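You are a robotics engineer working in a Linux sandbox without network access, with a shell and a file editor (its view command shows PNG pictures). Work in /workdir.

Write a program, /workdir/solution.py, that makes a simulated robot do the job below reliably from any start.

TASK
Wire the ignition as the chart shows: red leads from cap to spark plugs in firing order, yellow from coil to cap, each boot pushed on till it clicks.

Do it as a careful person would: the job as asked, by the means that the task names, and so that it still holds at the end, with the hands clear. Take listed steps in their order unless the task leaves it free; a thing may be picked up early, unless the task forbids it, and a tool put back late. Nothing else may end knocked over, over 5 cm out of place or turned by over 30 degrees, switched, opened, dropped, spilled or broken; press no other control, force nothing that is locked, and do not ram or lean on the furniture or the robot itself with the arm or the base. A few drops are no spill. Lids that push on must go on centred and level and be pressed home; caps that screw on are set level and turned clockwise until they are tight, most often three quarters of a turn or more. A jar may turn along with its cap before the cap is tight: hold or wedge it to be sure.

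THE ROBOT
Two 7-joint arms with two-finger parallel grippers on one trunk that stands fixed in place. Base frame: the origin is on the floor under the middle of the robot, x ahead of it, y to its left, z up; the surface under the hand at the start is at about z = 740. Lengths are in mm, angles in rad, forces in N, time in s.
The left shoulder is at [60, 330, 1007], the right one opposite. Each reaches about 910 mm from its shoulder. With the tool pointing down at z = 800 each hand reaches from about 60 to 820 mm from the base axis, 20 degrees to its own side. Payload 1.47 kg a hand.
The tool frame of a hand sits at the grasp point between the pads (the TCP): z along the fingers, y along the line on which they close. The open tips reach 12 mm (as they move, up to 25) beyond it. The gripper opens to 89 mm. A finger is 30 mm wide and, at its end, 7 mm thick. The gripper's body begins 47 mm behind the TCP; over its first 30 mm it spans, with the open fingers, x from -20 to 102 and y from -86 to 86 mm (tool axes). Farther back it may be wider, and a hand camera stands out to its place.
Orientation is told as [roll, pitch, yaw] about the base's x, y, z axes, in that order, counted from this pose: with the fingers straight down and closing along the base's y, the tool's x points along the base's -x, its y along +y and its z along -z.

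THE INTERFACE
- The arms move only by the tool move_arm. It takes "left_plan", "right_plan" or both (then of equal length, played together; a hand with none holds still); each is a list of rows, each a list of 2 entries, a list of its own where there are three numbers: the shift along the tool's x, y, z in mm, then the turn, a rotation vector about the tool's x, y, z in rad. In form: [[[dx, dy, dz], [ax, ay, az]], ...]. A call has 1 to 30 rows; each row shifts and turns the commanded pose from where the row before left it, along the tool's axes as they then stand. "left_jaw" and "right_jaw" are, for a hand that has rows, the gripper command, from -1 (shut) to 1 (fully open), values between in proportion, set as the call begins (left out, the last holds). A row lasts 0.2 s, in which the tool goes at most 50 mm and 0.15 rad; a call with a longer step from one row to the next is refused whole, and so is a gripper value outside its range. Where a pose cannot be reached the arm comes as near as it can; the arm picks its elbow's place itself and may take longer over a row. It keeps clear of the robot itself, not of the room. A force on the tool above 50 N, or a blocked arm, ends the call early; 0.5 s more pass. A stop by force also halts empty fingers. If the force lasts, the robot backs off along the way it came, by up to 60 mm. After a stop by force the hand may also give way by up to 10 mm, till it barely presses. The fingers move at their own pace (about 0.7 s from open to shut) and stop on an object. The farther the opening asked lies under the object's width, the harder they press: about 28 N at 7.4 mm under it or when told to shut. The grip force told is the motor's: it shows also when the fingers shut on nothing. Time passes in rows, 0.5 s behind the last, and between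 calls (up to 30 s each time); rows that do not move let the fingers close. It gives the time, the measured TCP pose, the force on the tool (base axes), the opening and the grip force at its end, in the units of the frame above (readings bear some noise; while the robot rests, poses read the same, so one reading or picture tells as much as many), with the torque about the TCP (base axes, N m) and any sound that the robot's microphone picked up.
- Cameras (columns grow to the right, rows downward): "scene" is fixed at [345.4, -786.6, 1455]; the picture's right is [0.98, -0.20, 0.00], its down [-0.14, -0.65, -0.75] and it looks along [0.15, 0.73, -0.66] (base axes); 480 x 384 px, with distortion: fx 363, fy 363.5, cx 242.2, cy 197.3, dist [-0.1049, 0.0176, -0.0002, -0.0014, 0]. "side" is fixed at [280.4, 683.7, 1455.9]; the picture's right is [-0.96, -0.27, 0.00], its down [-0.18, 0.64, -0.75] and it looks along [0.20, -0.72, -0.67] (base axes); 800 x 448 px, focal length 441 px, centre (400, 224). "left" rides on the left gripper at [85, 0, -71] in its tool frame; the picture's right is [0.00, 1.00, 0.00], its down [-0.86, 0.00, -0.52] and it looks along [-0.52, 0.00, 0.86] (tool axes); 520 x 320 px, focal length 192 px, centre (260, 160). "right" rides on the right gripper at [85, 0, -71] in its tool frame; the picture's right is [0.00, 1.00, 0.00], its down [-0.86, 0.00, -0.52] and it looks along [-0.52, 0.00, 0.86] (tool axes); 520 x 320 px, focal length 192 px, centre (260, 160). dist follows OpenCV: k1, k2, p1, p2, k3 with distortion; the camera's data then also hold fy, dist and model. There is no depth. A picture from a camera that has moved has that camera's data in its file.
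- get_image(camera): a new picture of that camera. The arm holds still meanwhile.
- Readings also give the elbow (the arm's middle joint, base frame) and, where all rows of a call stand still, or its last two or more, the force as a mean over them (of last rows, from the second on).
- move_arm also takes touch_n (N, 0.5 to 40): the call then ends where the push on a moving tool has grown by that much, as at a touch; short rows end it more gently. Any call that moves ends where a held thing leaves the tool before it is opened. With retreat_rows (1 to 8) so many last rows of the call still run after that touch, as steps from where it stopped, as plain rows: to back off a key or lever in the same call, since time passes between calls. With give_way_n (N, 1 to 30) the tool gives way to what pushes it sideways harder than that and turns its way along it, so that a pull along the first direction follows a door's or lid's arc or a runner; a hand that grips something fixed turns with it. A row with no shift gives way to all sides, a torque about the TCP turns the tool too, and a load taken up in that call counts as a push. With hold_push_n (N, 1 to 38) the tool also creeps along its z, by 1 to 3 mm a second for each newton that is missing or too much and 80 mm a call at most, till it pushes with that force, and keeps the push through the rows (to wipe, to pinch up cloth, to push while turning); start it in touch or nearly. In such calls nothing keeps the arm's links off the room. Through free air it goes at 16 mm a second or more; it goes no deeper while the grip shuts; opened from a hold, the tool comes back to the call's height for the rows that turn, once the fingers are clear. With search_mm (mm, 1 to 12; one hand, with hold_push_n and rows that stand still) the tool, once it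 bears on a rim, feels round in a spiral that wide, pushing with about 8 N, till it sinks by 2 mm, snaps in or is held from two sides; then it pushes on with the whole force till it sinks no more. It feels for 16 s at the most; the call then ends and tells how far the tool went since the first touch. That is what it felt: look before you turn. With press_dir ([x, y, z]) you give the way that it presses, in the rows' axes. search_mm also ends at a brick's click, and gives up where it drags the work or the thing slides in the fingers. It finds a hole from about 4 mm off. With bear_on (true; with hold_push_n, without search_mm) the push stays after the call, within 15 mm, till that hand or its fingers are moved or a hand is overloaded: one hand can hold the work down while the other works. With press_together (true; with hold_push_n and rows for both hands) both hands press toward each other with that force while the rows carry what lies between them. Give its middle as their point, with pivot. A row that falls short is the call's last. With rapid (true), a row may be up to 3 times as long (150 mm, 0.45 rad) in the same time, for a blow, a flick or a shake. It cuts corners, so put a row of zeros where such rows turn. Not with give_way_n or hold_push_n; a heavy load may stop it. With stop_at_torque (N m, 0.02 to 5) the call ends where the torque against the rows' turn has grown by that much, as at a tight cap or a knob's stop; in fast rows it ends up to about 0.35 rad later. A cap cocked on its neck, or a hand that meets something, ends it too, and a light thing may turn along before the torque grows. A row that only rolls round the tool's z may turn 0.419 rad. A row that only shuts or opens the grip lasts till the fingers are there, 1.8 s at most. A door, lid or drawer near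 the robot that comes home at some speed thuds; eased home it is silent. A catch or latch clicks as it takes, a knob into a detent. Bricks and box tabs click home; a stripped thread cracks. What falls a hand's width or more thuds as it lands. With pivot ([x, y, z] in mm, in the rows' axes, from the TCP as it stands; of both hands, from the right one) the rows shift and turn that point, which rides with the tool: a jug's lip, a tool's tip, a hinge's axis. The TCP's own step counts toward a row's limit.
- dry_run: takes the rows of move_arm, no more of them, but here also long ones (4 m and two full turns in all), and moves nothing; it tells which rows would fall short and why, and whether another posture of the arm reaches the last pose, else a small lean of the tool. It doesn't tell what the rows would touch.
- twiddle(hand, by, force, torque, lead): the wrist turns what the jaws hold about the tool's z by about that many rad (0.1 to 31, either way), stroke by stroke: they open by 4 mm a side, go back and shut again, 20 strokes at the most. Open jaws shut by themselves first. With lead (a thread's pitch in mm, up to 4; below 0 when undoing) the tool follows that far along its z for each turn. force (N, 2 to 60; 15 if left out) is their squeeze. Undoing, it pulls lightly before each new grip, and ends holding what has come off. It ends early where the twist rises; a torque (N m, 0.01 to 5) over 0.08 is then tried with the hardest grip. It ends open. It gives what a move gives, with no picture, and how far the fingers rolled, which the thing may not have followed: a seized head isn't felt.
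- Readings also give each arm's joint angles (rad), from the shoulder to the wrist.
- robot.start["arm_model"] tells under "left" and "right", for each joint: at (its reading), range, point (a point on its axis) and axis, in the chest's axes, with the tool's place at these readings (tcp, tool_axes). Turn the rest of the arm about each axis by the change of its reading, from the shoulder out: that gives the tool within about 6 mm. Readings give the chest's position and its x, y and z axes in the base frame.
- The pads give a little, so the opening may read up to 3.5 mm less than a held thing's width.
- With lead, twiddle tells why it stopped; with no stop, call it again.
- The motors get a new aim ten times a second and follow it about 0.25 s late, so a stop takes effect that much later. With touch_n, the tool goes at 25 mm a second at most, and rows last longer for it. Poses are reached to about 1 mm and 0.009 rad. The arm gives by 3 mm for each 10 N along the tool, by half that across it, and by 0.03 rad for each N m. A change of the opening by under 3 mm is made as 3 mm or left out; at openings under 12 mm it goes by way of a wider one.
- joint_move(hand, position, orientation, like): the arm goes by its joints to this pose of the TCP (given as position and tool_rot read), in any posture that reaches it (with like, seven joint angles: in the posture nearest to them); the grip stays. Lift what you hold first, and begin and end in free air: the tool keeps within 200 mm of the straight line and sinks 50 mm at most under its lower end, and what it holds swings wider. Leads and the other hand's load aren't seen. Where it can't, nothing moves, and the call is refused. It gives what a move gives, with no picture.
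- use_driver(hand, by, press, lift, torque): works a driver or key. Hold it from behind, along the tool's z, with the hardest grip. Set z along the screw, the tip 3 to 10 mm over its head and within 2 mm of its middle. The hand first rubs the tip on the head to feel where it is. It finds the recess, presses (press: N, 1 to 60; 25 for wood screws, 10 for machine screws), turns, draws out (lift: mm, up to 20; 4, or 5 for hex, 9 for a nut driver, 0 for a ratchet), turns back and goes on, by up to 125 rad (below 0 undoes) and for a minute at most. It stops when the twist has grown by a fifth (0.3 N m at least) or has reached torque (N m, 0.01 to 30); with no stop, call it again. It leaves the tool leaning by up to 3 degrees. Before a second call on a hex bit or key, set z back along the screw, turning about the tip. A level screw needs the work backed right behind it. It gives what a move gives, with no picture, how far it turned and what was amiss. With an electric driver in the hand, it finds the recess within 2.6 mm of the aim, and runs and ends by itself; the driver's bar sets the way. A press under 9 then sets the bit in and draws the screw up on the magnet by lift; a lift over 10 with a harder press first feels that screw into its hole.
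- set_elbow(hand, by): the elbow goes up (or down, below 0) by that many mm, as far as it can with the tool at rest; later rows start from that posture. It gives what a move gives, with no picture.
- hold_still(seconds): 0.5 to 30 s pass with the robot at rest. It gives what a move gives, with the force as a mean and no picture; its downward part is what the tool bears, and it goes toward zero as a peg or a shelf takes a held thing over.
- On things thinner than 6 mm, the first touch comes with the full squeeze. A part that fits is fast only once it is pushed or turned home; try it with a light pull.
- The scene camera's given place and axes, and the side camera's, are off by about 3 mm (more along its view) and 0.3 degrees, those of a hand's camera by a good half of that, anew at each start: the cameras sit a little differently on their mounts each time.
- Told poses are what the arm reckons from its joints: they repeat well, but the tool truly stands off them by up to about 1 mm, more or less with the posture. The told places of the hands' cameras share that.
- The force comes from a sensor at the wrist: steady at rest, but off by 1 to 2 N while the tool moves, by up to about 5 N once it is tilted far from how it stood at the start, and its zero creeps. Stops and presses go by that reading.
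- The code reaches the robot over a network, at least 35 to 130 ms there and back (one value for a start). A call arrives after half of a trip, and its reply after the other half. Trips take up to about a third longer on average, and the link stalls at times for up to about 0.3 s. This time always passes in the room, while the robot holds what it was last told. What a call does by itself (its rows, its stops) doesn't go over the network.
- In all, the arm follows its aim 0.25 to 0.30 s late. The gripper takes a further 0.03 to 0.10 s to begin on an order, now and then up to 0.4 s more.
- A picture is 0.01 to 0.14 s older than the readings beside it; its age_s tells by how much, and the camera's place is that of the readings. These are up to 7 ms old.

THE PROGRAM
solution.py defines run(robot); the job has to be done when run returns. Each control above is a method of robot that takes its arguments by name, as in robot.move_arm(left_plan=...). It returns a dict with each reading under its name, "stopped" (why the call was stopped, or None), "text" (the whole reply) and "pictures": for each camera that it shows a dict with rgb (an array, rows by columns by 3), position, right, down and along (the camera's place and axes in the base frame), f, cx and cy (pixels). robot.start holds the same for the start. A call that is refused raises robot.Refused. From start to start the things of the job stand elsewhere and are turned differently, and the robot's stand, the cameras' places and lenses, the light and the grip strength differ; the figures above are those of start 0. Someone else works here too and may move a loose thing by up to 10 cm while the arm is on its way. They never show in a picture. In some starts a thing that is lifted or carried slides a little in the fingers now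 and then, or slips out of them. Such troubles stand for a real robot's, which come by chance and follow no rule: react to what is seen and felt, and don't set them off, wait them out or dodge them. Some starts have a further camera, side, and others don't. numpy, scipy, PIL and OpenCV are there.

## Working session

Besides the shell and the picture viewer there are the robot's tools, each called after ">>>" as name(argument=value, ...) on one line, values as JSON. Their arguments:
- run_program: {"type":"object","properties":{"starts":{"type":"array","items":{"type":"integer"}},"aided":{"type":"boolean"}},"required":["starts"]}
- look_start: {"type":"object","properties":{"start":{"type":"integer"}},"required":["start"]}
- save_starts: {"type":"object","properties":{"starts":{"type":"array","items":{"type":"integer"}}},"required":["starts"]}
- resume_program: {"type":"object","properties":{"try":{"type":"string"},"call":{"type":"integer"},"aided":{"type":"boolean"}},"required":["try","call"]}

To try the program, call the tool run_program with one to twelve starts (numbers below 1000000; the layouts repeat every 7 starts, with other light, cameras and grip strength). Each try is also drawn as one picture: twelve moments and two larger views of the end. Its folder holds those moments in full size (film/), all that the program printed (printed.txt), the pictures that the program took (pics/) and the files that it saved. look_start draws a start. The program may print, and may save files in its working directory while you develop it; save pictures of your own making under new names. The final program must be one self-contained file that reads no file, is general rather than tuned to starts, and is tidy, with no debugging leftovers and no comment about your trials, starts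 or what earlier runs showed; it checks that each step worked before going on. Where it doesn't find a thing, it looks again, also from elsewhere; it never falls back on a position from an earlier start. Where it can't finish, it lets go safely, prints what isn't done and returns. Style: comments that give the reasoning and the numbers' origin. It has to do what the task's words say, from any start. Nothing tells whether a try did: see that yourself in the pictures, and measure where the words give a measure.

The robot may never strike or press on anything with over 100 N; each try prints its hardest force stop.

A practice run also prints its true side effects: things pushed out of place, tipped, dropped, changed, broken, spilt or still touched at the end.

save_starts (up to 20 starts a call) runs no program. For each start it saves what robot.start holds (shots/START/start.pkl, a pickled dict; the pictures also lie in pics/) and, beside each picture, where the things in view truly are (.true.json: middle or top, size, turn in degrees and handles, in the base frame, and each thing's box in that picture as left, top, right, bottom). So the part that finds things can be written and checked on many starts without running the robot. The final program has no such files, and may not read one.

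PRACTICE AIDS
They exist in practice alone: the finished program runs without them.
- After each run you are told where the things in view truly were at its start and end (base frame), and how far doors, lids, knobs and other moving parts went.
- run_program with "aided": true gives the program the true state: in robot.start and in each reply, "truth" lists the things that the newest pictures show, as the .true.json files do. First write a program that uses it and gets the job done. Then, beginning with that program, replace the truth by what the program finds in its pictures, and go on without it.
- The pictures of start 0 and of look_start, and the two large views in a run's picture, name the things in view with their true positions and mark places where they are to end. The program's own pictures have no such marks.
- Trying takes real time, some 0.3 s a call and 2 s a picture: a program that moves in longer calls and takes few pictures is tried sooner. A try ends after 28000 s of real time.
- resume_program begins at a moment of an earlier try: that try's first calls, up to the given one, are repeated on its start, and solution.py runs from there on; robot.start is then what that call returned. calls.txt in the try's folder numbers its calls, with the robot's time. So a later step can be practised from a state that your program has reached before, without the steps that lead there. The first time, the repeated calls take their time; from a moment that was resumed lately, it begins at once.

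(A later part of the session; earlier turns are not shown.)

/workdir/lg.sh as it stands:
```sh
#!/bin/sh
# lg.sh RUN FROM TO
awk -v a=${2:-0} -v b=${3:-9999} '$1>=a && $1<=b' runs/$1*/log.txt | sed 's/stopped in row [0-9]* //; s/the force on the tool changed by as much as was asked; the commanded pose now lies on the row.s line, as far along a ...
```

```bash
cd /workdir && ./lg.sh 022_start21 0 9999; cat src/f_job.py
```

```text
 614 SURVEY 1 
 616       joint_move left [1.5, -0.93, -0.51, 2.38, -0.75, 1.47, 1.17]
 623          step [543.9 155.4 821.5   0.   15.    0. ] [3.7, -3.7, 0.1]
 624          step [542.  155.3 822.    0.2  15.4  -0.3] [9.1, -6.0, -0.1]
 624          step [539.7 155.6 822.8  -0.2  15.   -0.1] [8.5, -7.1, 0.1]
 625       stop None pop
 625          step [532.7 155.3 822.7   0.2  14.8   0.4] [-0.5, -4.7, 1.9]
 626          step [532.5 155.4 822.8  -0.   14.8   0.3] [-0.4, -3.0, -0.4]
 640       stop None thud, thud
 640 SURVEY 2 
 640 Trying again: the lead for the coil is not to be seen
 642 SURVEY 3 
 642 Trying again: the lead for the coil is not to be seen
 644 SURVEY 4 
 644 Trying again: the lead for the coil is not to be seen
 646 SURVEY 5 
 646 Trying again: the lead for the coil is not to be seen
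 647 SURVEY 6 
 647 Trying again: the lead for the coil is not to be seen
 649 SURVEY 7 
 649 Trying again: the lead for the coil is not to be seen
 652 SURVEY 8 
 652 Trying again: the lead for the coil is not to be seen
 652 Giving up: the lead for the coil is not to be seen
 655 Not done: no boot on the coil
 655 Not done: no boot on the cap's middle tower

# ---------------------------------------------------------------------------------- the job

def parked(hand):
    """Out of the other hand's way and over nothing."""
    return make_pose((330, 420 * SIDE[hand], 1000), 0, 30)


def other_hand(hand):
    return 'right' if hand == 'left' else 'left'


class Job:
    MAX_ROUNDS = 50         # ten boots and a dozen drags, with ample room for second tries
    PATIENCE = 20           # drags in a row, after which any lead that can be gripped will do
    SLIM = 25.0             # the opening round a seated boot, which has neighbours close by
    HIGH = TABLE_Z + 150    # a boot is carried at this height, over the loops of the finished leads

    def __init__(self, robot):
        self.hands = Hands(robot)
        self.panel = self.table = None
        self.sockets, self.leads = [], []
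        self.free_end = {}              # socket -> where the boot meant for it was last seen
        self.carried = {}               # hand -> the grip by which it has lifted a boot
        self.deeds = []                 # the grips and goals tried since the last boot went on
        self.drags = Counter()          # and the drags, for each berth
        self.failures = 0               # in a row; they vary the viewpoint and the choices

    # ------------------------------------------------------------------ looking

    def find_panel(self):
        """Spots the panel from above, then fits it in two close pictures from each hand."""
        hands = self.hands
        for x, y, lean in ((370, 170, 42), (400, 260, 48), (340, 120, 34), (420, 330, 38)):
            hands.move_both({hand: [make_pose((x, y * side, 1090), 0, lean)] for hand, side in SIDE.items()}, gap=OPEN)
            far = [hands.view(hand) for hand in SIDE]
            guess = spot_panel(far)
            if guess is None:
                continue
            self.table, views = find_table(far), []
            # Before the coil and the cap for the left hand, before the plugs for the right.
            for hand, ys in (('left', (65, -15)), ('right', (-115, -195))):
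                hands.move(other_hand(hand), parked(other_hand(hand)))
                pictures = []
                for spot, lean in (((-105, ys[0], 175), 45), ((-90, ys[1], 115), 60)):
                    hands.move(hand, make_pose(guess.world(spot), guess.yaw, lean))
                    pictures.append(hands.picture(hand))
                hands.side_shift[hand] = camera_side_shift(pictures)
                views += [View(picture, hands.side_shift[hand]) for picture in pictures]
                hands.shift(hand, 110 * UP)
            self.panel = fit_panel(guess, views)
            if self.panel is not None:
                self.panel.origin[2] = TABLE_Z          # it stands on the table; the fit's height was slack only
                self.sockets = self.panel.sockets()
                return
        raise Trouble('the trainer was not found')

    def survey(self):
        """Looks down on the whole table with both hands; after a failure, from somewhere else."""
        x, y = ((355, 170), (375, 260), (340, 130), (385, 210))[self.failures % 4]
        self.hands.move_both({hand: [make_pose((x, y * side, 1090), 0, 22)] for hand, side in SIDE.items()}, gap=OPEN)
        scene = Scene([self.hands.view(hand) for hand in SIDE], self.panel, self.sockets, self.table)
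        for socket in self.sockets:
            if socket.filled and scene.shows_empty(socket, self.panel.axes[0]):
                print('A boot has come off the', socket.name)
                socket.filled = False
        self.leads = in_lane_order(self.open_leads(scene), self.leads, self.panel)
        return Planner(scene, self.leads, self.panel, self.sockets)

    def open_leads(self, scene):
        """The leads in the scene that still have a boot to be put on."""
        loose = {colour: sum(s.colour == colour and not s.filled and not s.mate.filled for s in self.sockets) // 2
                 for colour in CABLE_LENGTH}
        found = scene.find_leads(loose, self.leads)
        leads = [lead for lead in found if len(lead.boots) == 2]

        def add_lone(colour, kinds, last=None, anchor=None):
            lone = [lead for lead in found if lead.colour == colour and lead.boots[0].kind in kinds
                    and not any(boot.covers(lead.boots[0].middle) for other in leads for boot in other.boots)]
            if lone:
                leads.append(min(lone, key=lambda lead: lead.cost + (0 if last is None else np.linalg.norm(lead.boots[0].middle - last) / 10)))
                leads[-1].anchor = anchor

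        # A lead with one end seated shows as a lone boot: the one nearest to where that boot last lay.
        for socket in self.sockets:
            if socket.mate.filled and not socket.filled:
                add_lone(socket.colour, [socket.boot], self.free_end.get(socket), socket.mate)
        # Any loose lead that is still missing has one end out of sight.
        for colour, count in loose.items():
            for _ in range(count - sum(lead.colour == colour and lead.anchor is None for lead in leads)):
                add_lone(colour, BOOT_LENGTH)
        self.free_end.update({lead.anchor.mate: lead.boots[0].middle for lead in leads if lead.anchor})
        return leads

    def look_again(self, grip, lead, hand):
        """The grip as a close picture shows it. The lead may have been moved since the survey."""
        scene = Scene([self.hands.view(hand)], self.panel, self.sockets, self.table)
        if grip.boot is None:
            steps = grid(np.arange(-6, 6.1, 0.5), [-10.0, -5, 0, 5, 10])
            lines = (grip.spot + steps[:, :1] * heading(grip.yaw + 90))[:, None] + heading(grip.yaw + steps[:, 1:]) * np.arange(-16, 17, 4)[:, None]
            cover = scene.sample(lines)[lead.colour].mean(1)
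            if cover.max() < 0.7:
                raise Trouble('the cable is no longer where it was')
            across, turn = steps[cover > 0.95 * cover.max()].mean(0)
            return Grip(grip.spot + across * heading(grip.yaw + 90), grip.yaw + turn, grip.lean)
        old = grip.boot
        boot = scene.fit_boot(old.kind, old.middle, old.yaw, reach=8.0)
        if boot.fit < min(0.3, 0.8 * old.fit) or boot.cable[lead.colour] < 0.4 * old.cable[lead.colour]:
            raise Trouble('the boot is no longer where it was')
        along = (grip.spot - old.middle) @ heading(old.yaw)
        return Grip(boot.middle + along * heading(boot.yaw), grip.yaw + wrap(boot.yaw - old.yaw), grip.lean, boot, grip.slanted)

    def mouth_ahead(self, hand, grip):
        """How far ahead of the TCP the held boot's mouth shows, if its axis is still at the grip's height."""
        view, pose = self.hands.view(hand), self.hands.pose(hand)
        top = TABLE_Z + 2 * BOOT_RADIUS[grip.boot.kind] - grip.pose[2]
        places = grid(np.arange(20, 80, 0.25), np.linspace(-3, 3, 5))
        line = pose[:3] + top * UP + places[:, :1] * heading(pose[3]) + places[:, 1:] * heading(pose[3] + 90)
        brightness = np.minimum(view.at(view.rgb, line)[:, 0], 0.9).reshape(-1, 5).mean(1)
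        edge = np.argmax(np.convolve(brightness, [1] * 8 + [-1] * 8, 'valid')) + 7.5
        return 20 + 0.25 * edge

    # ------------------------------------------------------------------ handling

    def travel(self, routes, **options):
        if not self.hands.move_both(routes, **options):
            raise Trouble(self.hands.reply['stopped'] or 'an arm fell short of its goal')

    def take(self, hand, grip, lead):
        """Looks closely, comes down round the lead and shuts the fingers. Gives the grip as made."""
        hands = self.hands
        grip = self.look_again(grip, lead, hand)
        self.travel({hand: [grip.route[1], grip.above(24.0)]}, step=30.0, gap=grip.opening)
        hands.move(hand, grip.pose, step=5.0, touch_n=8)
        if hands.pose(hand)[2] > grip.pose[2] + 2.5:
            hands.move(hand, grip.route[1])
            raise Trouble('a finger landed on something')
        hands.set_gap(hand, 0)
        # The rubber gives: a boot reads 13 to 19 mm, a cable about 5.
        if not (10 < hands.gap(hand) < 21.5 if grip.boot else 2 < hands.gap(hand) < 9):
            hands.set_gap(hand, OPEN)
            hands.move(hand, grip.route[1])
            raise Trouble('the fingers did not shut on the lead alone')
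        grip.pose = hands.pose(hand)
        return grip

    def let_go(self, hand):
        self.hands.set_gap(hand, OPEN)
        self.hands.shift(hand, 140 * UP)

    def drag(self, hand, grip, lead, route):
        grip = self.take(hand, grip, lead)
        self.travel({hand: [moved(grip.pose, 6 * UP), *route[1:-1]]}, step=20.0)
        self.hands.move(hand, route[-1], step=5.0, touch_n=6)
        self.let_go(hand)

    def rake(self, hand, hook, route):
        """The fingers feel their way in and down; the next survey tells whether the cable came along."""
        hands = self.hands
        _, low, over, down = hook.route
        self.travel({hand: [moved(low, 25 * UP)]}, step=20.0)
        hands.move(hand, low, over, down, step=8.0, touch_n=6)
        height = max(hands.pose(hand)[2] - down[2], 0) + 0.8
        hands.move(hand, moved(route[-1], height * UP), step=8.0, touch_n=12)
        hands.move(hand, moved(route[-1], 20 * UP), moved(route[-1], 140 * UP), step=30.0)

    def at_socket(self, grip, socket, depth):
        """The pose that has the held boot this far on the terminal."""
        return grip.carrying(socket.tip + depth * self.panel.axes[0], self.panel.yaw, socket.roll)

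    def carry_route(self, pose, grip, socket):
        """From this pose up, round to the socket's line, and down before it."""
        stand = self.at_socket(grip, socket, -socket.stand_off)
        way_up = np.cos(np.radians(socket.roll)) * UP - np.sin(np.radians(socket.roll)) * self.panel.axes[1]
        over = moved(stand, way_up * max(self.HIGH - stand[2], 2.5 * socket.roll, 0) / way_up[2])
        lifted = pose + 0.15 * (over - pose)
        return [make_pose((*lifted[:2], over[2]), *lifted[3:]), over, stand]

    def waiting_route(self, grip):
        """For the yellow lead's second boot while the first goes on the coil: over the red loops, clear of
        the other hand, and turned so that the cable between the two makes an easy arc."""
        wait = grip.carrying(self.panel.world((-150, -100, 150)), self.panel.yaw - 60)
        return [make_pose((*grip.pose[:2], self.HIGH), grip.yaw, grip.lean), wait, wait]

    def plug(self, lead, tasks):
        """Takes a boot with each hand named, then brings them to their sockets one after the other.
        tasks gives the grip and the socket for each hand."""
        hands = self.hands
        for hand, (grip, socket) in tasks.items():
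            self.travel({hand: [grip.lookout]})
            self.carried[hand] = self.take(hand, grip, lead)
        self.travel({hand: [moved(grip.pose, 30 * UP)] for hand, grip in self.carried.items()}, step=12.0)
        print('   ahead', [(round((g.boot.mouth - g.pose[:3]) @ heading(g.yaw), 1), self.mouth_ahead(h, g), hands.gap(h)) for h, g in self.carried.items()])
        for hand, (_, socket) in tasks.items():
            grip = self.carried[hand]
            routes = {other: self.waiting_route(held) for other, held in self.carried.items()}
            routes[hand] = self.carry_route(hands.pose(hand), grip, socket)
            self.travel({other: route[:2] for other, route in routes.items()}, step=25.0)
            print('   later', self.mouth_ahead(hand, grip), hands.gap(hand))
            self.travel({hand: routes[hand][2:]}, step=12.0)
            self.push_on(hand, grip, socket)
            socket.filled = True
            self.free_end[socket.mate] = max((boot.middle for boot in lead.boots), key=lambda end: np.linalg.norm(end - grip.boot.middle))
            self.withdraw(hand)

    def push_on(self, hand, grip, socket):
        """Pushes the held boot on till it clicks. A first, light push tells the bore from the rim."""
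        hands, inward, depth = self.hands, self.panel.axes[0], BOOT_DEPTH[socket.boot]
        hands.latched = False
        # The bore takes the terminal from 3 mm off. A boot pivots up or down between the pads, hardly sideways.
        for across, up in ((0, 0), (0, -3), (0, 3), (3, 0), (-3, 0), (0, -6), (0, 6)):
            aim = moved(self.at_socket(grip, socket, 0.0), across * self.panel.axes[1] + up * UP)
            self.travel({hand: [moved(aim, -10 * inward)]}, step=20.0)
            hands.move(hand, moved(aim, (depth + 8) * inward), step=5.0, touch_n=8)
            print('   sunk', (hands.pose(hand) - aim).round(1), hands.reply[hand + '_wrist_force'])
            if hands.reply['stopped'] and (hands.pose(hand) - aim)[:3] @ inward > 0.4 * depth:
                hands.press(hand, aim, inward, latched=True)
                print('   push', (hands.pose(hand) - aim).round(1), hands.reply[hand + '_wrist_force'], hands.latched)
            if hands.latched:
                return
            hands.move(hand, moved(aim, -10 * inward), step=8.0)
        hands.move(hand, *self.carry_route(hands.pose(hand), grip, socket)[:0:-1], step=15.0)
        raise Trouble(f'the boot did not go on the {socket.name}')

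    def take_back(self, socket):
        """Pulls a boot off again and lays it far out to its side, which draws the lead's other end into the open."""
        hands, hand, panel = self.hands, socket.hand, self.panel
        side = -1 if socket.boot == 'long' else 1
        place = panel.world((-170, 400 * side - 100 * (side < 0), BOOT_RADIUS[socket.boot]))
        grip = work_grip(socket.colour, Boot(socket.boot, place, panel.yaw + 90 * side, 1.0, {}))
        seat = self.at_socket(grip, socket, BOOT_DEPTH[socket.boot])
        way_in = self.way_out(seat)[::-1] + [seat]
        way_back = self.carry_route(grip.pose, grip, socket)[::-1]
        if not self.set_out({hand: way_in + way_back + [grip.pose]}):
            raise Trouble(f'the boot on the {socket.name} is out of reach')
        self.travel({hand: way_in[1:2]}, gap=self.SLIM)
        hands.move(hand, seat, step=5.0, touch_n=8)
        hands.set_gap(hand, 0)
        hands.latched = True
        if 10 < hands.gap(hand) < 21.5:
            hands.press(hand, seat, -panel.axes[0], latched=False)
        self.carried[hand] = grip
        if hands.latched:
            self.withdraw(hand)
            raise Trouble(f'the boot did not come off the {socket.name}')
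        socket.filled = False
        self.travel({hand: way_back[:2]}, step=12.0)
        self.clear_hands()

    def way_out(self, seat):
        """Straight back along the fingers, between the neighbouring boots, and then up."""
        out = moved(seat, -45 * tool_axes(seat)[:, 2])
        return [out, moved(out, 70 * UP - 30 * self.panel.axes[0])]

    def withdraw(self, hand):
        del self.carried[hand]
        self.hands.set_gap(hand, self.SLIM)
        self.hands.move(hand, *self.way_out(self.hands.pose(hand)), step=25.0)
        if self.carried:
            self.travel({hand: [parked(hand)]})

    def clear_hands(self):
        """Lays what is still carried back where it was taken, and brings the hands up."""
        hands = self.hands
        routes = {}
        for hand, grip in self.carried.items():
            if hands.gap(hand) > 8:
                now = hands.pose(hand)
                rise = np.clip(np.linalg.norm(now[:2] - grip.pose[:2]), 0, self.HIGH - grip.pose[2])
                routes[hand] = [moved(now, max(grip.pose[2] + rise - now[2], 0) * UP), moved(grip.pose, rise * UP), moved(grip.pose, 20 * UP)]
        if routes and hands.move_both(routes, step=25.0):
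            for hand in routes:
                hands.move(hand, moved(self.carried[hand].pose, 2 * UP), step=6.0, touch_n=6)
        self.carried.clear()
        for hand in SIDE:
            if hands.pose(hand)[2] < TABLE_Z + 160:
                self.let_go(hand)

    # ------------------------------------------------------------------ choosing

    def set_out(self, routes):
        """Readies the arms for these routes, sends the first hand on its way and parks an idle one.
        Declines what is out of reach, and what has twice been done before to no avail."""
        deed = np.hstack([[100 * SIDE[hand], *route[2], *route[-1]] for hand, route in routes.items()])
        if sum(len(old) == len(deed) and np.abs(old - deed).max() < 8 for old in self.deeds) >= 2:
            return False
        postures = {hand: self.hands.posture_for(hand, route) for hand, route in routes.items()}
        if any(joints is None for joints in postures.values()):
            return False
        self.deeds.append(deed)
        for hand in SIDE:
            self.hands.take_posture(hand, postures[hand] if hand in routes else self.hands.posture_for(hand, [parked(hand)]))
        self.travel({hand: routes.get(hand, [parked(hand)])[:1] for hand in SIDE}, gap=OPEN)
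        return True

    def try_drag(self, planner, chores, forced=False):
        """Makes the first drag that can be made for one of these boots, if there is one."""
        for lead, boot in chores:
            for grip, route in planner.drags(lead, boot, forced):
                for hand in sorted(SIDE, key=lambda hand: -SIDE[hand] * (grip.spot[1] + route[-1][1])):
                    if self.set_out({hand: grip.route + route}):
                        print('drag', 'F' * forced, hand, lead.colour, boot.kind, boot.middle[:2].round(), 'by', type(grip).__name__, grip.boot and grip.boot.kind, grip.spot[:2].round(), round(grip.yaw), grip.lean, route[-1].round())
                        self.drags[planner.berths[boot].name] += 1
                        if isinstance(grip, Hook):
                            self.rake(hand, grip, route)
                        else:
                            self.drag(hand, grip, lead, route)
                        return True
        return False

    def try_plug(self, planner, socket, lead):
        """Takes this lead to the socket, if it can be gripped. The yellow one is too short to stay on the
        table with one end seated: it would spring out over the edge. So each hand takes one of its boots."""
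        if lead.colour == 'yellow' and lead.anchor is None:
            left, right = (work_grip(lead.colour, boot) for boot in sorted(lead.boots, key=lambda boot: -boot.middle[1]))
            options = [{'left': (left, socket), 'right': (right, socket.mate)}]
        else:
            options = [{hand: (work_grip(lead.colour, boot), socket)} for boot in lead.boots if boot.kind == socket.boot
                       for hand in (socket.hand, other_hand(socket.hand))]
        for tasks in options:
            routes = {}
            for hand, (grip, goal) in tasks.items():
                route = grip.route + (self.waiting_route(grip) if routes else [])
                routes[hand] = route + self.carry_route(route[-1], grip, goal) + [self.at_socket(grip, goal, BOOT_DEPTH[goal.boot] + 10)]
            if all(planner.is_free(grip, lead) for grip, _ in tasks.values()) and self.set_out(routes):
                print('plug', [(hand, goal.name, grip.boot.middle.round(), round(grip.yaw)) for hand, (grip, goal) in tasks.items()])
                self.plug(lead, tasks)
                self.drags.clear()
                self.deeds.clear()
                return True
        return False

    def round(self, planner, socket):
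        """One deed toward filling this socket."""
        anchor = socket.mate if socket.mate.filled else None
        # The lead nearest the panel goes first: its loop then hangs behind those that still wait.
        choices = [lead for lead in planner.leads[::-1] if lead.anchor is anchor and lead.colour == socket.colour]
        chores = planner.chores(self.drags)
        loose = [(lead, boot) for lead, boot in chores if lead.anchor is None]
        amiss = [(lead, boot) for lead, boot in loose if not planner.lies_well(lead, boot)]
        if anchor is None and amiss and sum(self.drags.values()) < self.PATIENCE:
            if self.try_drag(planner, loose) or self.try_drag(planner, amiss, forced=True):
                return
        if any(self.try_plug(planner, socket, lead) for lead in choices if anchor or len(lead.boots) == 2):
            return
        # The yellow lead is too stiff to stay where a drag has bent it to.
        if anchor and (socket.colour == 'yellow' or self.failures >= 3 or sum(self.drags.values()) >= 5):
            self.take_back(anchor)
            return
        if not choices:
            raise Trouble(f'the lead for the {socket.name} is not to be seen')
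        own = [(choices[0], boot) for boot in choices[0].boots]
        if not (self.try_drag(planner, own + loose) or self.failures and self.try_drag(planner, own, forced=True)):
            raise Trouble(f'the lead for the {socket.name} cannot be gripped')

    def work(self):
        self.find_panel()
        for _ in range(self.MAX_ROUNDS):
            try:
                planner = self.survey()
                socket = next((socket for socket in self.sockets if not socket.filled), None)
                if socket is None:
                    return
                self.round(planner, socket)
                self.failures = 0
            except Trouble as trouble:
                print('Trying again:', trouble)
                self.failures += 1
                if self.failures > 6:
                    raise
                self.clear_hands()
        raise Trouble('too many tries')


def run(robot):
    job = Job(robot)
    try:
        job.work()
    except Trouble as trouble:
        print('Giving up:', trouble)
    job.clear_hands()
    job.hands.move_both({hand: [parked(hand)] for hand in SIDE})
    for socket in job.sockets:
        if not socket.filled:
            print('Not done: no boot on the', socket.name)
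```

View /workdir/runs/022_start21/film.png

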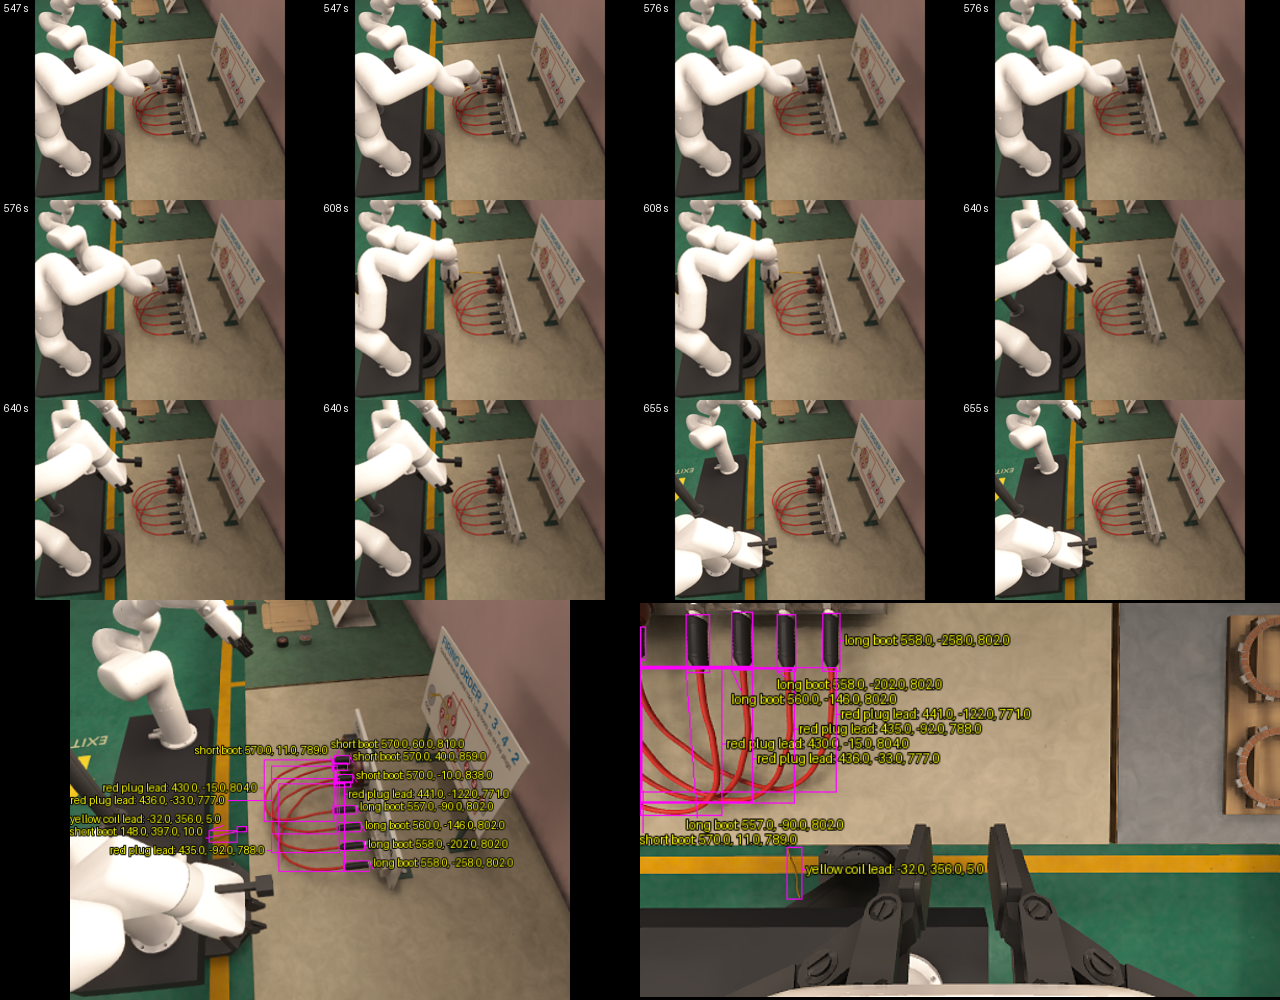

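```bash
cd /workdir && cat src/a_base.py src/b_panel.py src/d_hands.py
```

```text
"""Wires the ignition trainer: four red leads from cap to plugs, the yellow one from cap to coil.

The chart reads "Firing order 1-3-4-2, clockwise from the white mark. Long boots go on the plugs."
The hand cameras find the panel and trace the leads on the table. Boots that lie badly are first
dragged into the open. Then one boot at a time is gripped from above and behind and pushed on
until it clicks. Lengths are in mm, forces in N and angles in degrees, in the base frame.
"""
import itertools
from collections import Counter
from contextlib import suppress
from dataclasses import dataclass
from functools import cached_property

import cv2
import numpy as np
from scipy.optimize import linear_sum_assignment, minimize
from scipy.spatial import cKDTree
from scipy.spatial.transform import Rotation

FIRING_ORDER = (1, 3, 4, 2)
TABLE_Z = 740.0                                 # from the robot's description; grips feel for it
UP = np.array([0.0, 0.0, 1.0])

# Sizes of the leads, measured on the parts. A boot is a tube with a 9 mm cone toward its cable.
BOOT_LENGTH = {'short': 44.0, 'long': 62.0}
BOOT_RADIUS = {'short': 9.5, 'long': 8.7}
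BOOT_DEPTH = {'short': 20.0, 'long': 39.0}      # how far a seated boot covers its terminal
CONE = 9.0
CABLE_RADIUS = 3.5
CABLE_LENGTH = {'red': 481.0, 'yellow': 331.0}  # what shows between the two boots


class Trouble(Exception):
    """A step that could not be done; the message says which."""


def unit(v):
    v = np.asarray(v, float)
    return v / np.maximum(np.linalg.norm(v, axis=-1, keepdims=True), 1e-9)


def heading(yaw):
    """Level unit vector(s) at this yaw."""
    a = np.radians(yaw)
    return np.stack([np.cos(a), np.sin(a), np.zeros_like(a)], -1)


def yaw_of(v):
    return np.degrees(np.arctan2(v[..., 1], v[..., 0]))


def wrap(angle):
    return (angle + 180.0) % 360.0 - 180.0


def grid(*axes):
    """All combinations of the axes' values, one to a row."""
    return np.stack(np.meshgrid(*axes, indexing='ij'), -1).reshape(-1, len(axes))


def blur(image, sigma):
    return cv2.GaussianBlur(image, (0, 0), sigma)


def lookup(image, u, v, outside=0.0):
    """Bilinear values of an image at any array of pixel places."""
    count = u.size
    places = np.zeros((2, -(-count // 1024) * 1024), np.float32)    # remap takes no very long rows
    places[0, :count], places[1, :count] = u.ravel(), v.ravel()
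    values = cv2.remap(image, places[0].reshape(-1, 1024), places[1].reshape(-1, 1024),
                       cv2.INTER_LINEAR, borderValue=(outside,) * 4)
    return values.reshape((-1,) + image.shape[2:])[:count].reshape(u.shape + image.shape[2:])


# ---------------------------------------------------------------------------------- pictures

class View:
    """A hand camera's picture, with colours taken relative to the table's own."""

    FINGER_ROW = 176        # the finger tips reach up to this row of the picture

    def __init__(self, picture, side_shift=0.0):
        self.axes = np.array([picture['right'], picture['down'], picture['along']], float)
        self.position = np.array(picture['position'], float) + side_shift * self.axes[0]
        self.f = picture['f']
        self.centre = np.array([picture['cx'], picture['cy']]) - 0.5
        rgb = np.asarray(picture['rgb'], np.float32)
        self.width = rgb.shape[1]
        spots = grid(np.arange(310, 600, 8.0), np.arange(-500, 500, 8.0), [TABLE_Z])
        spots = spots[self.sees(spots)]
        table = self.at(rgb, spots) if len(spots) > 50 else rgb[:self.FINGER_ROW].reshape(-1, 3)
        self.rgb = rgb / np.maximum(np.median(table, axis=0), 1).astype(np.float32)

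    def project(self, points):
        local = (points - self.position) @ self.axes.T
        pixel = self.f * local[..., :2] / np.maximum(local[..., 2:], 1.0) + self.centre
        return pixel[..., 0], pixel[..., 1]

    def ray(self, u, v):
        return unit(np.append((np.array([u, v]) - self.centre) / self.f, 1.0) @ self.axes)

    def at(self, image, points, outside=0.0):
        return lookup(image, *self.project(points), outside)

    def sees(self, points):
        """Which points lie in the picture and not behind its fingers."""
        return self.shows(*self.project(points))

    def shows(self, u, v):
        # The half-shut fingers fill a wedge that is 96 pixels wide at their tips.
        beside = (np.abs(u - self.centre[0]) > 48 + v - self.FINGER_ROW) & (v < 270)
        return (u > 1) & (u < self.width - 2) & (v > 1) & ((v < self.FINGER_ROW) | beside)


def camera_side_shift(pictures):
    """How far a hand camera sits to the right of its told place, from where the fingers mirror.

    Of pictures from different poses the brightest value of each pixel is kept, which wipes out
    dark things behind the fingers. The rows used show the pads, about 108 mm from the lens.
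    """
    red = np.max([np.asarray(p['rgb'], np.float32)[180:215, :, 0] for p in pictures], axis=0)
    edges = np.abs(cv2.Sobel(blur(red, 1.0), cv2.CV_32F, 1, 0))
    rows, offsets = np.meshgrid(np.arange(edges.shape[0]), np.arange(10, 60, 0.5))
    middle = pictures[0]['cx'] - 0.5
    shifts = np.arange(-12, 12, 0.1)
    match = [np.sum(lookup(edges, middle + s - offsets, rows) * lookup(edges, middle + s + offsets, rows))
             for s in shifts]
    return -shifts[np.argmax(match)] * 108.0 / pictures[0]['f']


# ---------------------------------------------------------------------------------- the panel

@dataclass(eq=False)
class Socket:
    name: str
    tip: np.ndarray         # the terminal's free end
    boot: str               # the kind of boot that belongs on it
    colour: str
    hand: str               # the hand that does this best
    roll: float = 0.0       # how far to the right of straight above that hand has to come in
    stand_off: float = 70.0     # how far before the tip the boot comes down
    filled: bool = False
    mate: 'Socket' = None   # where the lead's other end belongs


class Panel:
    """The trainer's place. Its own frame has the origin on the table under the tip of the cap's
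    middle tower, x along the terminals into the panel, and y to the left. The sizes were measured
    on the trainer; its place, its turn and the turn of the cap come from the pictures."""

    CAP_HEIGHT, TOWER_CIRCLE, TOWER_X, CAP_FACE_X = 84.0, 38.0, 12.0, 37.5
    MIDDLE = np.array([0.0, 0.0, CAP_HEIGHT])
    COIL = np.array([6.0, 130.0, 63.0])
    PLUGS = np.array([[-9.0, -115.0 - 56.0 * k, 62.3] for k in range(4)])   # numbered from the cap
    BRASS = np.array([2.6, 0.0, 0.8])       # where a brass terminal shows brightest, from its end

    # Boxes (low corner, high corner) round all that is fixed: board, head, plugs, cap, coil.
    SOLIDS = np.array([
        [(88, -336, 0), (105, 188, 150)],
        [(48, -314, 40), (88, -84, 90)],
        *[[tip - (0, 6, 6), tip + (57, 6, 6)] for tip in PLUGS],
        [(36, -56, 30), (88, 56, 140)],
        [(11, -42, 43), (36, 42, 127)],
        [(-1, -7, 78), (36, 7, 92)],
        [(36, 104, 39), (88, 156, 91)],
        [(7, 123, 58), (36, 137, 72)],
    ], float)

    def __init__(self, x, y, yaw, z=TABLE_Z, mark=0.0):
        self.origin = np.array([x, y, z], float)
        self.yaw, self.mark = yaw, mark
        self.axes = np.array([heading(yaw), heading(yaw + 90.0), UP])

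    def world(self, local):
        return self.origin + np.asarray(local, float) @ self.axes

    def local(self, points):
        return (points - self.origin) @ self.axes.T

    def towers(self):
        """The outer towers' tips in the panel's frame, clockwise from the marked one."""
        a = np.radians(self.mark - 90.0 * np.arange(4))
        return np.stack([np.full(4, self.TOWER_X), self.TOWER_CIRCLE * np.sin(a),
                         self.CAP_HEIGHT + self.TOWER_CIRCLE * np.cos(a)], -1)

    def sockets(self):
        """The ten sockets in the order of work: the red leads one by one, then the yellow from the coil.

        The hand comes from above, so the outer towers are filled from the bottom up. To the middle one
        it then passes between the top two, close to the cap, where their cables still run straight."""
        pairs = [[Socket(f'cap tower for plug {number}', self.world(tower), 'short', 'red', 'left'),
                  Socket(f'plug {number}', self.world(self.PLUGS[number - 1]), 'long', 'red', 'right')]
                 for number, tower in zip(FIRING_ORDER, self.towers())]
        pairs.sort(key=lambda pair: pair[0].tip[2])
        # The fingers clear the middle tower when it stands 47 degrees off their way to the lowest one.
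        _, left, up = self.MIDDLE - self.local(pairs[0][0].tip)
        slant = np.degrees(np.arctan2(left, up))
        pairs[0][0].roll = np.copysign(47, slant) - slant
        pairs.append([Socket('coil', self.world(self.COIL), 'short', 'yellow', 'left', stand_off=30.0),
                      Socket("cap's middle tower", self.world(self.MIDDLE), 'short', 'yellow', 'right', 55 - (self.mark + 10) % 90, 10.0)])
        for first, second in pairs:
            first.mate, second.mate = second, first
        return sum(pairs, [])

    def solids(self, sockets):
        """The fixed boxes and those of the seated boots, in the panel's frame."""
        boxes = list(self.SOLIDS)
        for socket in sockets:
            if socket.filled:
                mouth, r = self.local(socket.tip) + [BOOT_DEPTH[socket.boot], 0, 0], BOOT_RADIUS[socket.boot]
                boxes.append([mouth - [BOOT_LENGTH[socket.boot], r, r], mouth + [0, r, r]])
        return np.array(boxes)

    def plug_score(self, view):
        """How well the plugs' white insulators (10 wide, from 11.5 behind the tip) stand out where they should."""
        axis = self.PLUGS[:, None] + np.outer([15, 21, 27, 33], [1, 0, 0])

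        def white(points):
            return view.at(view.white, self.world(points))

        off = view.panel_pixel * 1.2 + 1.0      # probes lie this far to each side of an edge
        sides = sum(white(axis + [0, s * (5 - off), 0]) - white(axis + [0, s * (5 + off), 0]) for s in (1, -1))
        ends = white(self.PLUGS + [11.5 + off, 0, 0]) - white(self.PLUGS + [11.5 - off, 0, 0])
        return float(np.sum((sides.mean(1) / 2 + ends / 2) * view.sees(self.world(self.PLUGS))))

    def body_score(self, view):
        """How well the dark cap (108 wide) and coil (50 wide) stand out along their flanks."""
        flanks = np.array([[x, y + side * half, z] for y, z, half in ((0, self.CAP_HEIGHT, 54), (*self.COIL[1:], 25))
                           for x in (48, 60) for side in (1, -1)], float)
        out = np.outer([4, -4] * 4, [0, 1, 0])
        return float(np.mean(view.at(view.white, self.world(flanks + out)) - view.at(view.white, self.world(flanks - out))))

    def brass_score(self, view, tips):
        spots = self.world(np.asarray(tips) + self.BRASS)
        return float(np.sum(view.at(view.brass, spots) * view.sees(spots)))

    def score(self, view, with_towers=False):
        tips = [self.MIDDLE, self.COIL] + list(self.towers() if with_towers else [])
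        return self.plug_score(view) + 4 * self.body_score(view) + self.brass_score(view, tips)


def add_panel_maps(view):
    """Maps of what marks the panel: white porcelain, and brass spots about 6 mm wide."""
    red, green, blue = cv2.split(view.rgb)
    view.white = blur(np.minimum(red, blue), 0.7)
    yellow = green - blue + 0.3 * green
    view.panel_pixel = (view.position[2] - TABLE_Z - Panel.CAP_HEIGHT) / view.f     # mm
    size = 2.5 / view.panel_pixel
    view.brass = 4.0 * (blur(yellow, 0.7 * size) - blur(yellow, 1.8 * size))


def spot_panel(views):
    """A first guess of the panel from afar, or None. The cap is the largest dark red thing."""
    for view in views:
        add_panel_maps(view)
    guesses = []
    for view in views:
        red, green, _ = cv2.split(blur(view.rgb, 1.0))
        capish = blur(((red > 1.35 * green) & (red < 1.0)).astype(np.float32), 10.0)
        ray = view.ray(*cv2.minMaxLoc(capish)[3])
        cap = view.position + ray * (TABLE_Z + Panel.CAP_HEIGHT - view.position[2]) / ray[2]
        guesses += [Panel(*(cap + dx * heading(yaw) + dy * heading(yaw + 90))[:2], yaw)
                    for yaw, dx, dy in grid(np.arange(-30, 31, 2), np.arange(-60, -35, 6), np.arange(-24, 25, 4))]
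    scores = [sum(panel.score(view) for view in views) for panel in guesses]
    # Each plug and brass tip in its place adds about a half to a view's score.
    return guesses[np.argmax(scores)] if max(scores) > 2.0 * len(views) else None


def fit_panel(guess, views):
    """The panel that best explains close pictures of it, or None if it does not show in them."""
    for view in views:
        add_panel_maps(view)

    def cost(p, with_towers=False):
        return -sum(Panel(*p).score(view, with_towers) for view in views)

    def descend(p, with_towers):
        simplex = np.vstack([p, p + np.diag([2, 2, 1, 2, 4][:len(p)])])
        return minimize(cost, p, (with_towers,), 'Nelder-Mead', options={'initial_simplex': simplex, 'xatol': 0.03})

    starts = grid(guess.origin[0] + np.arange(-12, 13, 4), guess.origin[1] + np.arange(-6, 7, 3),
                  guess.yaw + np.arange(-4.5, 5, 1.5), [TABLE_Z])
    place = min((descend(p, False) for p in sorted(starts, key=cost)[:4]), key=lambda fit: fit.fun).x
    # The towers repeat every quarter turn; which one bears the mark is settled afterwards.
    turned = min((np.append(place, turn) for turn in range(0, 90, 3)), key=lambda p: cost(p, True))
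    descent = descend(turned, True).x
    panel = Panel(*descent)

    # The mark is a white ring of 11 mm radius on the cap's face, round the foot of one tower.
    a = np.radians(np.arange(0, 360, 10))
    ring = np.stack([np.full(len(a), Panel.CAP_FACE_X - Panel.TOWER_X), 11 * np.sin(a), 11 * np.cos(a)], -1)
    rings = panel.world(panel.towers()[:, None] + ring)
    whiteness = sum(np.median(view.at(view.white, rings), axis=1) for view in views)
    panel.mark -= 90.0 * np.argmax(whiteness)
    clear_mark = whiteness.max() > 1.4 * np.sort(whiteness)[-2]
    return panel if clear_mark and -cost(descent, True) > 4.0 * len(views) else None



# ---------------------------------------------------------------------------------- the hands

# A pose is (x, y, z, yaw, lean, roll) of the TCP. At lean 0 the fingers point down; a lean swings
# them forward, toward the yaw, with the camera on top. A roll then tips the hand to its right.
SIDE = {'left': 1.0, 'right': -1.0}
FLIP = np.diag([1.0, -1, -1])                   # the tool's axes at yaw, lean and roll 0
TOLD_ZERO = np.diag([-1.0, 1, -1])              # and at the robot's own zero
OPEN = 30.0                 # 5 mm to spare on each side of a boot, yet slim between its neighbours
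OPEN_FOR_CABLE = 18.0
FULL_GAP = 88.8
TIP_Z, TIP_HALF = 24.5, 15.0                    # end and half width of a nearly shut finger

# Boxes round the hand at that opening, in the tool's frame: pads, fingers, knuckles (two), body,
# camera, the box under the body, wrist.
HAND_BOXES = np.array([
    [(-15, -22, 10), (15, 22, 25)], [(-17, -29, -22), (17, 29, 10)], [(-20, -48, -34), (20, 48, -22)],
    [(-22, -62, -47), (22, 62, -34)], [(-38, -62, -170), (38, 62, -47)], [(30, -22, -135), (108, 22, -65)],
    [(-60, -25, -125), (-35, 25, -90)], [(-48, -48, -320), (48, 48, -170)]], float)


def make_pose(position, yaw, lean, roll=0.0):
    return np.array([*position, yaw, lean, roll], float)


def moved(pose, shift, turn=0.0):
    return pose + make_pose(shift, turn, 0)


def tool_axes(pose):
    return Rotation.from_euler('ZXY', [pose[3], pose[5], -pose[4]], degrees=True).as_matrix() @ FLIP


def between(poses, step, turn):
    """Poses along the straight legs through these, the first left out, in steps no larger than given.
    Each entry may also hold a pose for each hand; the two then keep in step."""
    result = []
    for a, b in zip(poses, poses[1:]):
        count = np.linalg.norm(np.reshape(b - a, (-1, 2, 3)), axis=2) / [step, turn]
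        result += list(np.linspace(a, b, int(np.ceil(max(count.max(), 1))) + 1)[1:])
    return result


def looking_at(spot, yaw, height, lean):
    """The pose that has the camera this high over the table and the spot 50 rows over its middle."""
    ahead = height * np.tan(np.radians(lean - 31.0 + 14.5))    # the camera looks 31 degrees under the fingers
    pose = make_pose((*(spot - ahead * heading(yaw))[:2], TABLE_Z + height), yaw, lean)
    return moved(pose, -tool_axes(pose) @ [85.0, 0, -71.0])


class Arm:
    """Foresees how an arm follows a route. The robot takes each row with the least joint motion, so
    the posture at the outset decides whether a joint runs into its limit or the wrist flips over."""

    # Postures for a hand over the table at yaw 0, with the elbow swung from far in to far out.
    POSTURES = np.linspace([-0.1, -0.9, 0.5, 2.4, 0.3, 1.2, 0.2], [2.2, -1.3, -0.6, 2.3, -1.1, 2.0, 1.5], 8)

    def __init__(self, start, hand):
        model, chest, origin = start['arm_model'][hand], np.array(start['chest axes']), start['chest position']
        self.zero, self.limits = np.array(model['at']), np.transpose(model['range'])
        self.points, self.axes = model['point'] @ chest + origin, unit(model['axis'] @ chest)
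        self.tcp, self.tool = model['tcp'] @ chest + origin, (model['tool_axes'] @ chest).T

    def toward(self, joints, pose):
        """One Newton step for each of these postures. Also gives how far each was off, and its elbow."""
        turn, shift, points, axes = np.eye(3)[None], np.zeros((len(joints), 3)), [], []
        for point, axis, angle in zip(self.points, self.axes, (joints - self.zero).T):
            points.append(turn @ point + shift)
            axes.append(np.broadcast_to(turn @ axis, shift.shape))
            turn = turn @ Rotation.from_rotvec(np.outer(angle, axis)).as_matrix()
            shift = points[-1] - turn @ point
        tcp, points, axes = turn @ self.tcp + shift, np.stack(points, 1), np.stack(axes, 1)
        twist = Rotation.from_matrix(tool_axes(pose) @ np.swapaxes(turn @ self.tool, 1, 2)).as_rotvec()
        error = np.hstack([(pose[:3] - tcp) / 1000, twist])[..., None]
        rates = np.concatenate([np.cross(axes, tcp[:, None] - points) / 1000, axes], 2)
        change = rates @ np.linalg.solve(np.swapaxes(rates, 1, 2) @ rates + 1e-5 * np.eye(6), error)
        return np.clip(joints + change[..., 0], *self.limits), np.linalg.norm(error[:, :3, 0], axis=1) * 1000, points[:, 3]

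    def postures(self, pose):
        joints = self.POSTURES
        for _ in range(8):
            joints = self.toward(joints, pose)[0]
        return joints

    def margins(self, joints, poses):
        """For each posture at the first pose, the least room (rad) that is left on the way through the
        others: to a limit, to a straight elbow, and for the elbow to the trunk and the table. A straight
        wrist counts as little room, since it makes the outcome unsure."""
        least = np.full(len(joints), 0.35)      # more room than this is no better
        for pose in between(poses, 40.0, 7.5):
            joints, miss, elbow = self.toward(self.toward(joints, pose)[0], pose)
            least = np.min([least, *(joints - self.limits[0]).T, *(self.limits[1] - joints).T, joints[:, 3] - 0.6, 0.1 + abs(joints[:, 5]) / 3,
                            (np.hypot(*elbow.T[:2]) - 200) / 200, (elbow[:, 2] - TABLE_Z - 180) / 200, (20 - miss) / 20], axis=0)
            if least.max() <= 0:
                break
        return least


class Hands:
    """Moves the two hands through poses and keeps the newest readings."""

    def __init__(self, robot):
        self.robot, self.reply = robot, robot.start
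        self.arms = {hand: Arm(robot.start, hand) for hand in SIDE}
        self.side_shift = {hand: 0.0 for hand in SIDE}
        # The wrists start half a turn from yaw 0, each wound its own way.
        self.yaw = {'left': -170.0, 'right': 170.0}
        self.latched = False    # a boot snaps as it goes on and pops as it comes off: which was heard last

    def pose(self, hand):
        axes = Rotation.from_euler('xyz', self.reply[hand + '_tool_rot']).as_matrix() @ TOLD_ZERO
        yaw, roll, pitch = Rotation.from_matrix(axes @ FLIP).as_euler('ZXY', degrees=True)
        return make_pose(self.reply[hand + '_position'], self.yaw[hand] + wrap(yaw - self.yaw[hand]), -pitch, roll)

    def gap(self, hand):
        return self.reply[hand + '_finger_gap']

    def force(self, hand):
        return np.linalg.norm(self.reply[hand + '_wrist_force'])

    def rows(self, hand, poses):
        poses = [self.pose(hand), *poses]
        return [[((b[:3] - a[:3]) @ tool_axes(a)).tolist(), Rotation.from_matrix(tool_axes(a).T @ tool_axes(b)).as_rotvec().tolist()]
                for a, b in zip(poses, poses[1:])]

    def call(self, control, **arguments):
        """One call that moves; tells whether it ran to its end."""
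        try:
            self.reply = control(**arguments)
        except self.robot.Refused as refusal:
            raise Trouble(f'the robot refused: {refusal}') from refusal
        for hand in SIDE:
            self.yaw[hand] = self.pose(hand)[3]
        sound = str(self.reply.get('heard'))
        if 'snap' in sound or 'pop' in sound:
            self.latched = sound.rfind('snap') > sound.rfind('pop')
        return not self.reply['stopped']

    def move_both(self, routes, gap=None, step=45.0, **options):
        """Each hand named goes through its poses, leg by leg together. Tells whether all arrived."""
        legs = max(map(len, routes.values()))
        stations = [[self.pose(hand), *route] + [route[-1]] * (legs - len(route)) for hand, route in routes.items()]
        path = np.array(between(np.swapaxes(stations, 0, 1), step, 7.5))    # a row may turn 0.15 rad
        if gap is not None:
            options.update({hand + '_jaw': 2 * gap / FULL_GAP - 1 for hand in routes})
        for first in range(0, len(path), 20):   # under half a turn a call, so the yaw can be followed
            part = dict(zip(routes, np.swapaxes(path[first:first + 20], 0, 1)))
            if not self.play(part, options):
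                # An arm that merely lags, with nothing pushing on it, gets a second call to catch up.
                rest = between([np.array([self.pose(hand) for hand in part]), path[first:first + 20][-1]], step, 7.5)
                lags = len(rest) <= 3 and all(self.force(hand) < 8 for hand in part)
                if self.reply['stopped'] or 'touch_n' in options or not lags or not self.play(dict(zip(part, np.swapaxes(rest, 0, 1))), options):
                    return False
        return True

    def play(self, paths, options):
        """Poses are reached to 1 mm and half a degree; 4 off means that the arm is held up or at a limit."""
        return (self.call(self.robot.move_arm, **{hand + '_plan': self.rows(hand, path) for hand, path in paths.items()}, **options)
                and all(np.abs(self.pose(hand) - path[-1]).max() < 4 for hand, path in paths.items()))

    def move(self, hand, *poses, **options):
        return self.move_both({hand: poses}, **options)

    def shift(self, hand, shift, **options):
        return self.move(hand, moved(self.pose(hand), shift), **options)

    def press(self, hand, line, way, latched):
        """Pushes or pulls a boot along the line through this pose till it is latched or unlatched, and eases off.

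        The catch takes 10 to 18 N, and the arm gives by 1 mm for each 2 N. It also sags by half as much, which
        would cock the boot; so each step of 3 mm takes the hand back to the line too."""
        commanded = start = self.pose(hand)
        for _ in range(12):
            now = self.pose(hand)
            if self.latched == latched or self.force(hand) > 26 or (now - start)[:3] @ way > 14:
                break
            goal = moved(line, ((now - line)[:3] @ way + 3) * way)
            commanded = commanded + goal - now
            if not self.step(hand, goal):
                return
        self.step(hand, 2 * self.pose(hand) - commanded)    # else the arm would lunge on once it lets go

    def step(self, hand, goal):
        return self.call(self.robot.move_arm, **{hand + '_plan': self.rows(hand, between([self.pose(hand), goal], 8.0, 3.0))})

    def set_gap(self, hand, gap):
        self.call(self.robot.move_arm, **{hand + '_plan': [[[0, 0, 0], [0, 0, 0]]], hand + '_jaw': 2 * gap / FULL_GAP - 1})

    def posture_for(self, hand, route):
        """The joint angles, at the present pose, from which this route is best followed; None if it cannot be."""
        arm, pose = self.arms[hand], self.pose(hand)
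        postures = np.vstack([self.reply[hand + '_joint angles'], arm.postures(pose)])
        margins = arm.margins(postures, [pose, *route])
        # A change of posture has to be worth its while.
        best = np.argmax(np.where(margins > 0.08, margins - 0.12 * np.abs(postures - postures[0]).max(1).clip(0, 1.2), -1))
        return postures[best] if margins[best] > 0.08 else None

    def take_posture(self, hand, joints):
        """Swings the elbow round; the hand has to be high over the table."""
        if joints is not None and np.abs(joints - self.reply[hand + '_joint angles']).max() > 0.1:
            with suppress(Trouble):
                self.call(self.robot.joint_move, hand=hand, position=list(self.reply[hand + '_position']),
                          orientation=list(self.reply[hand + '_tool_rot']), like=joints.tolist())

    def picture(self, hand):
        return self.robot.get_image(camera=hand)['pictures'][hand]

    def view(self, hand):
        return View(self.picture(hand), self.side_shift[hand])
```

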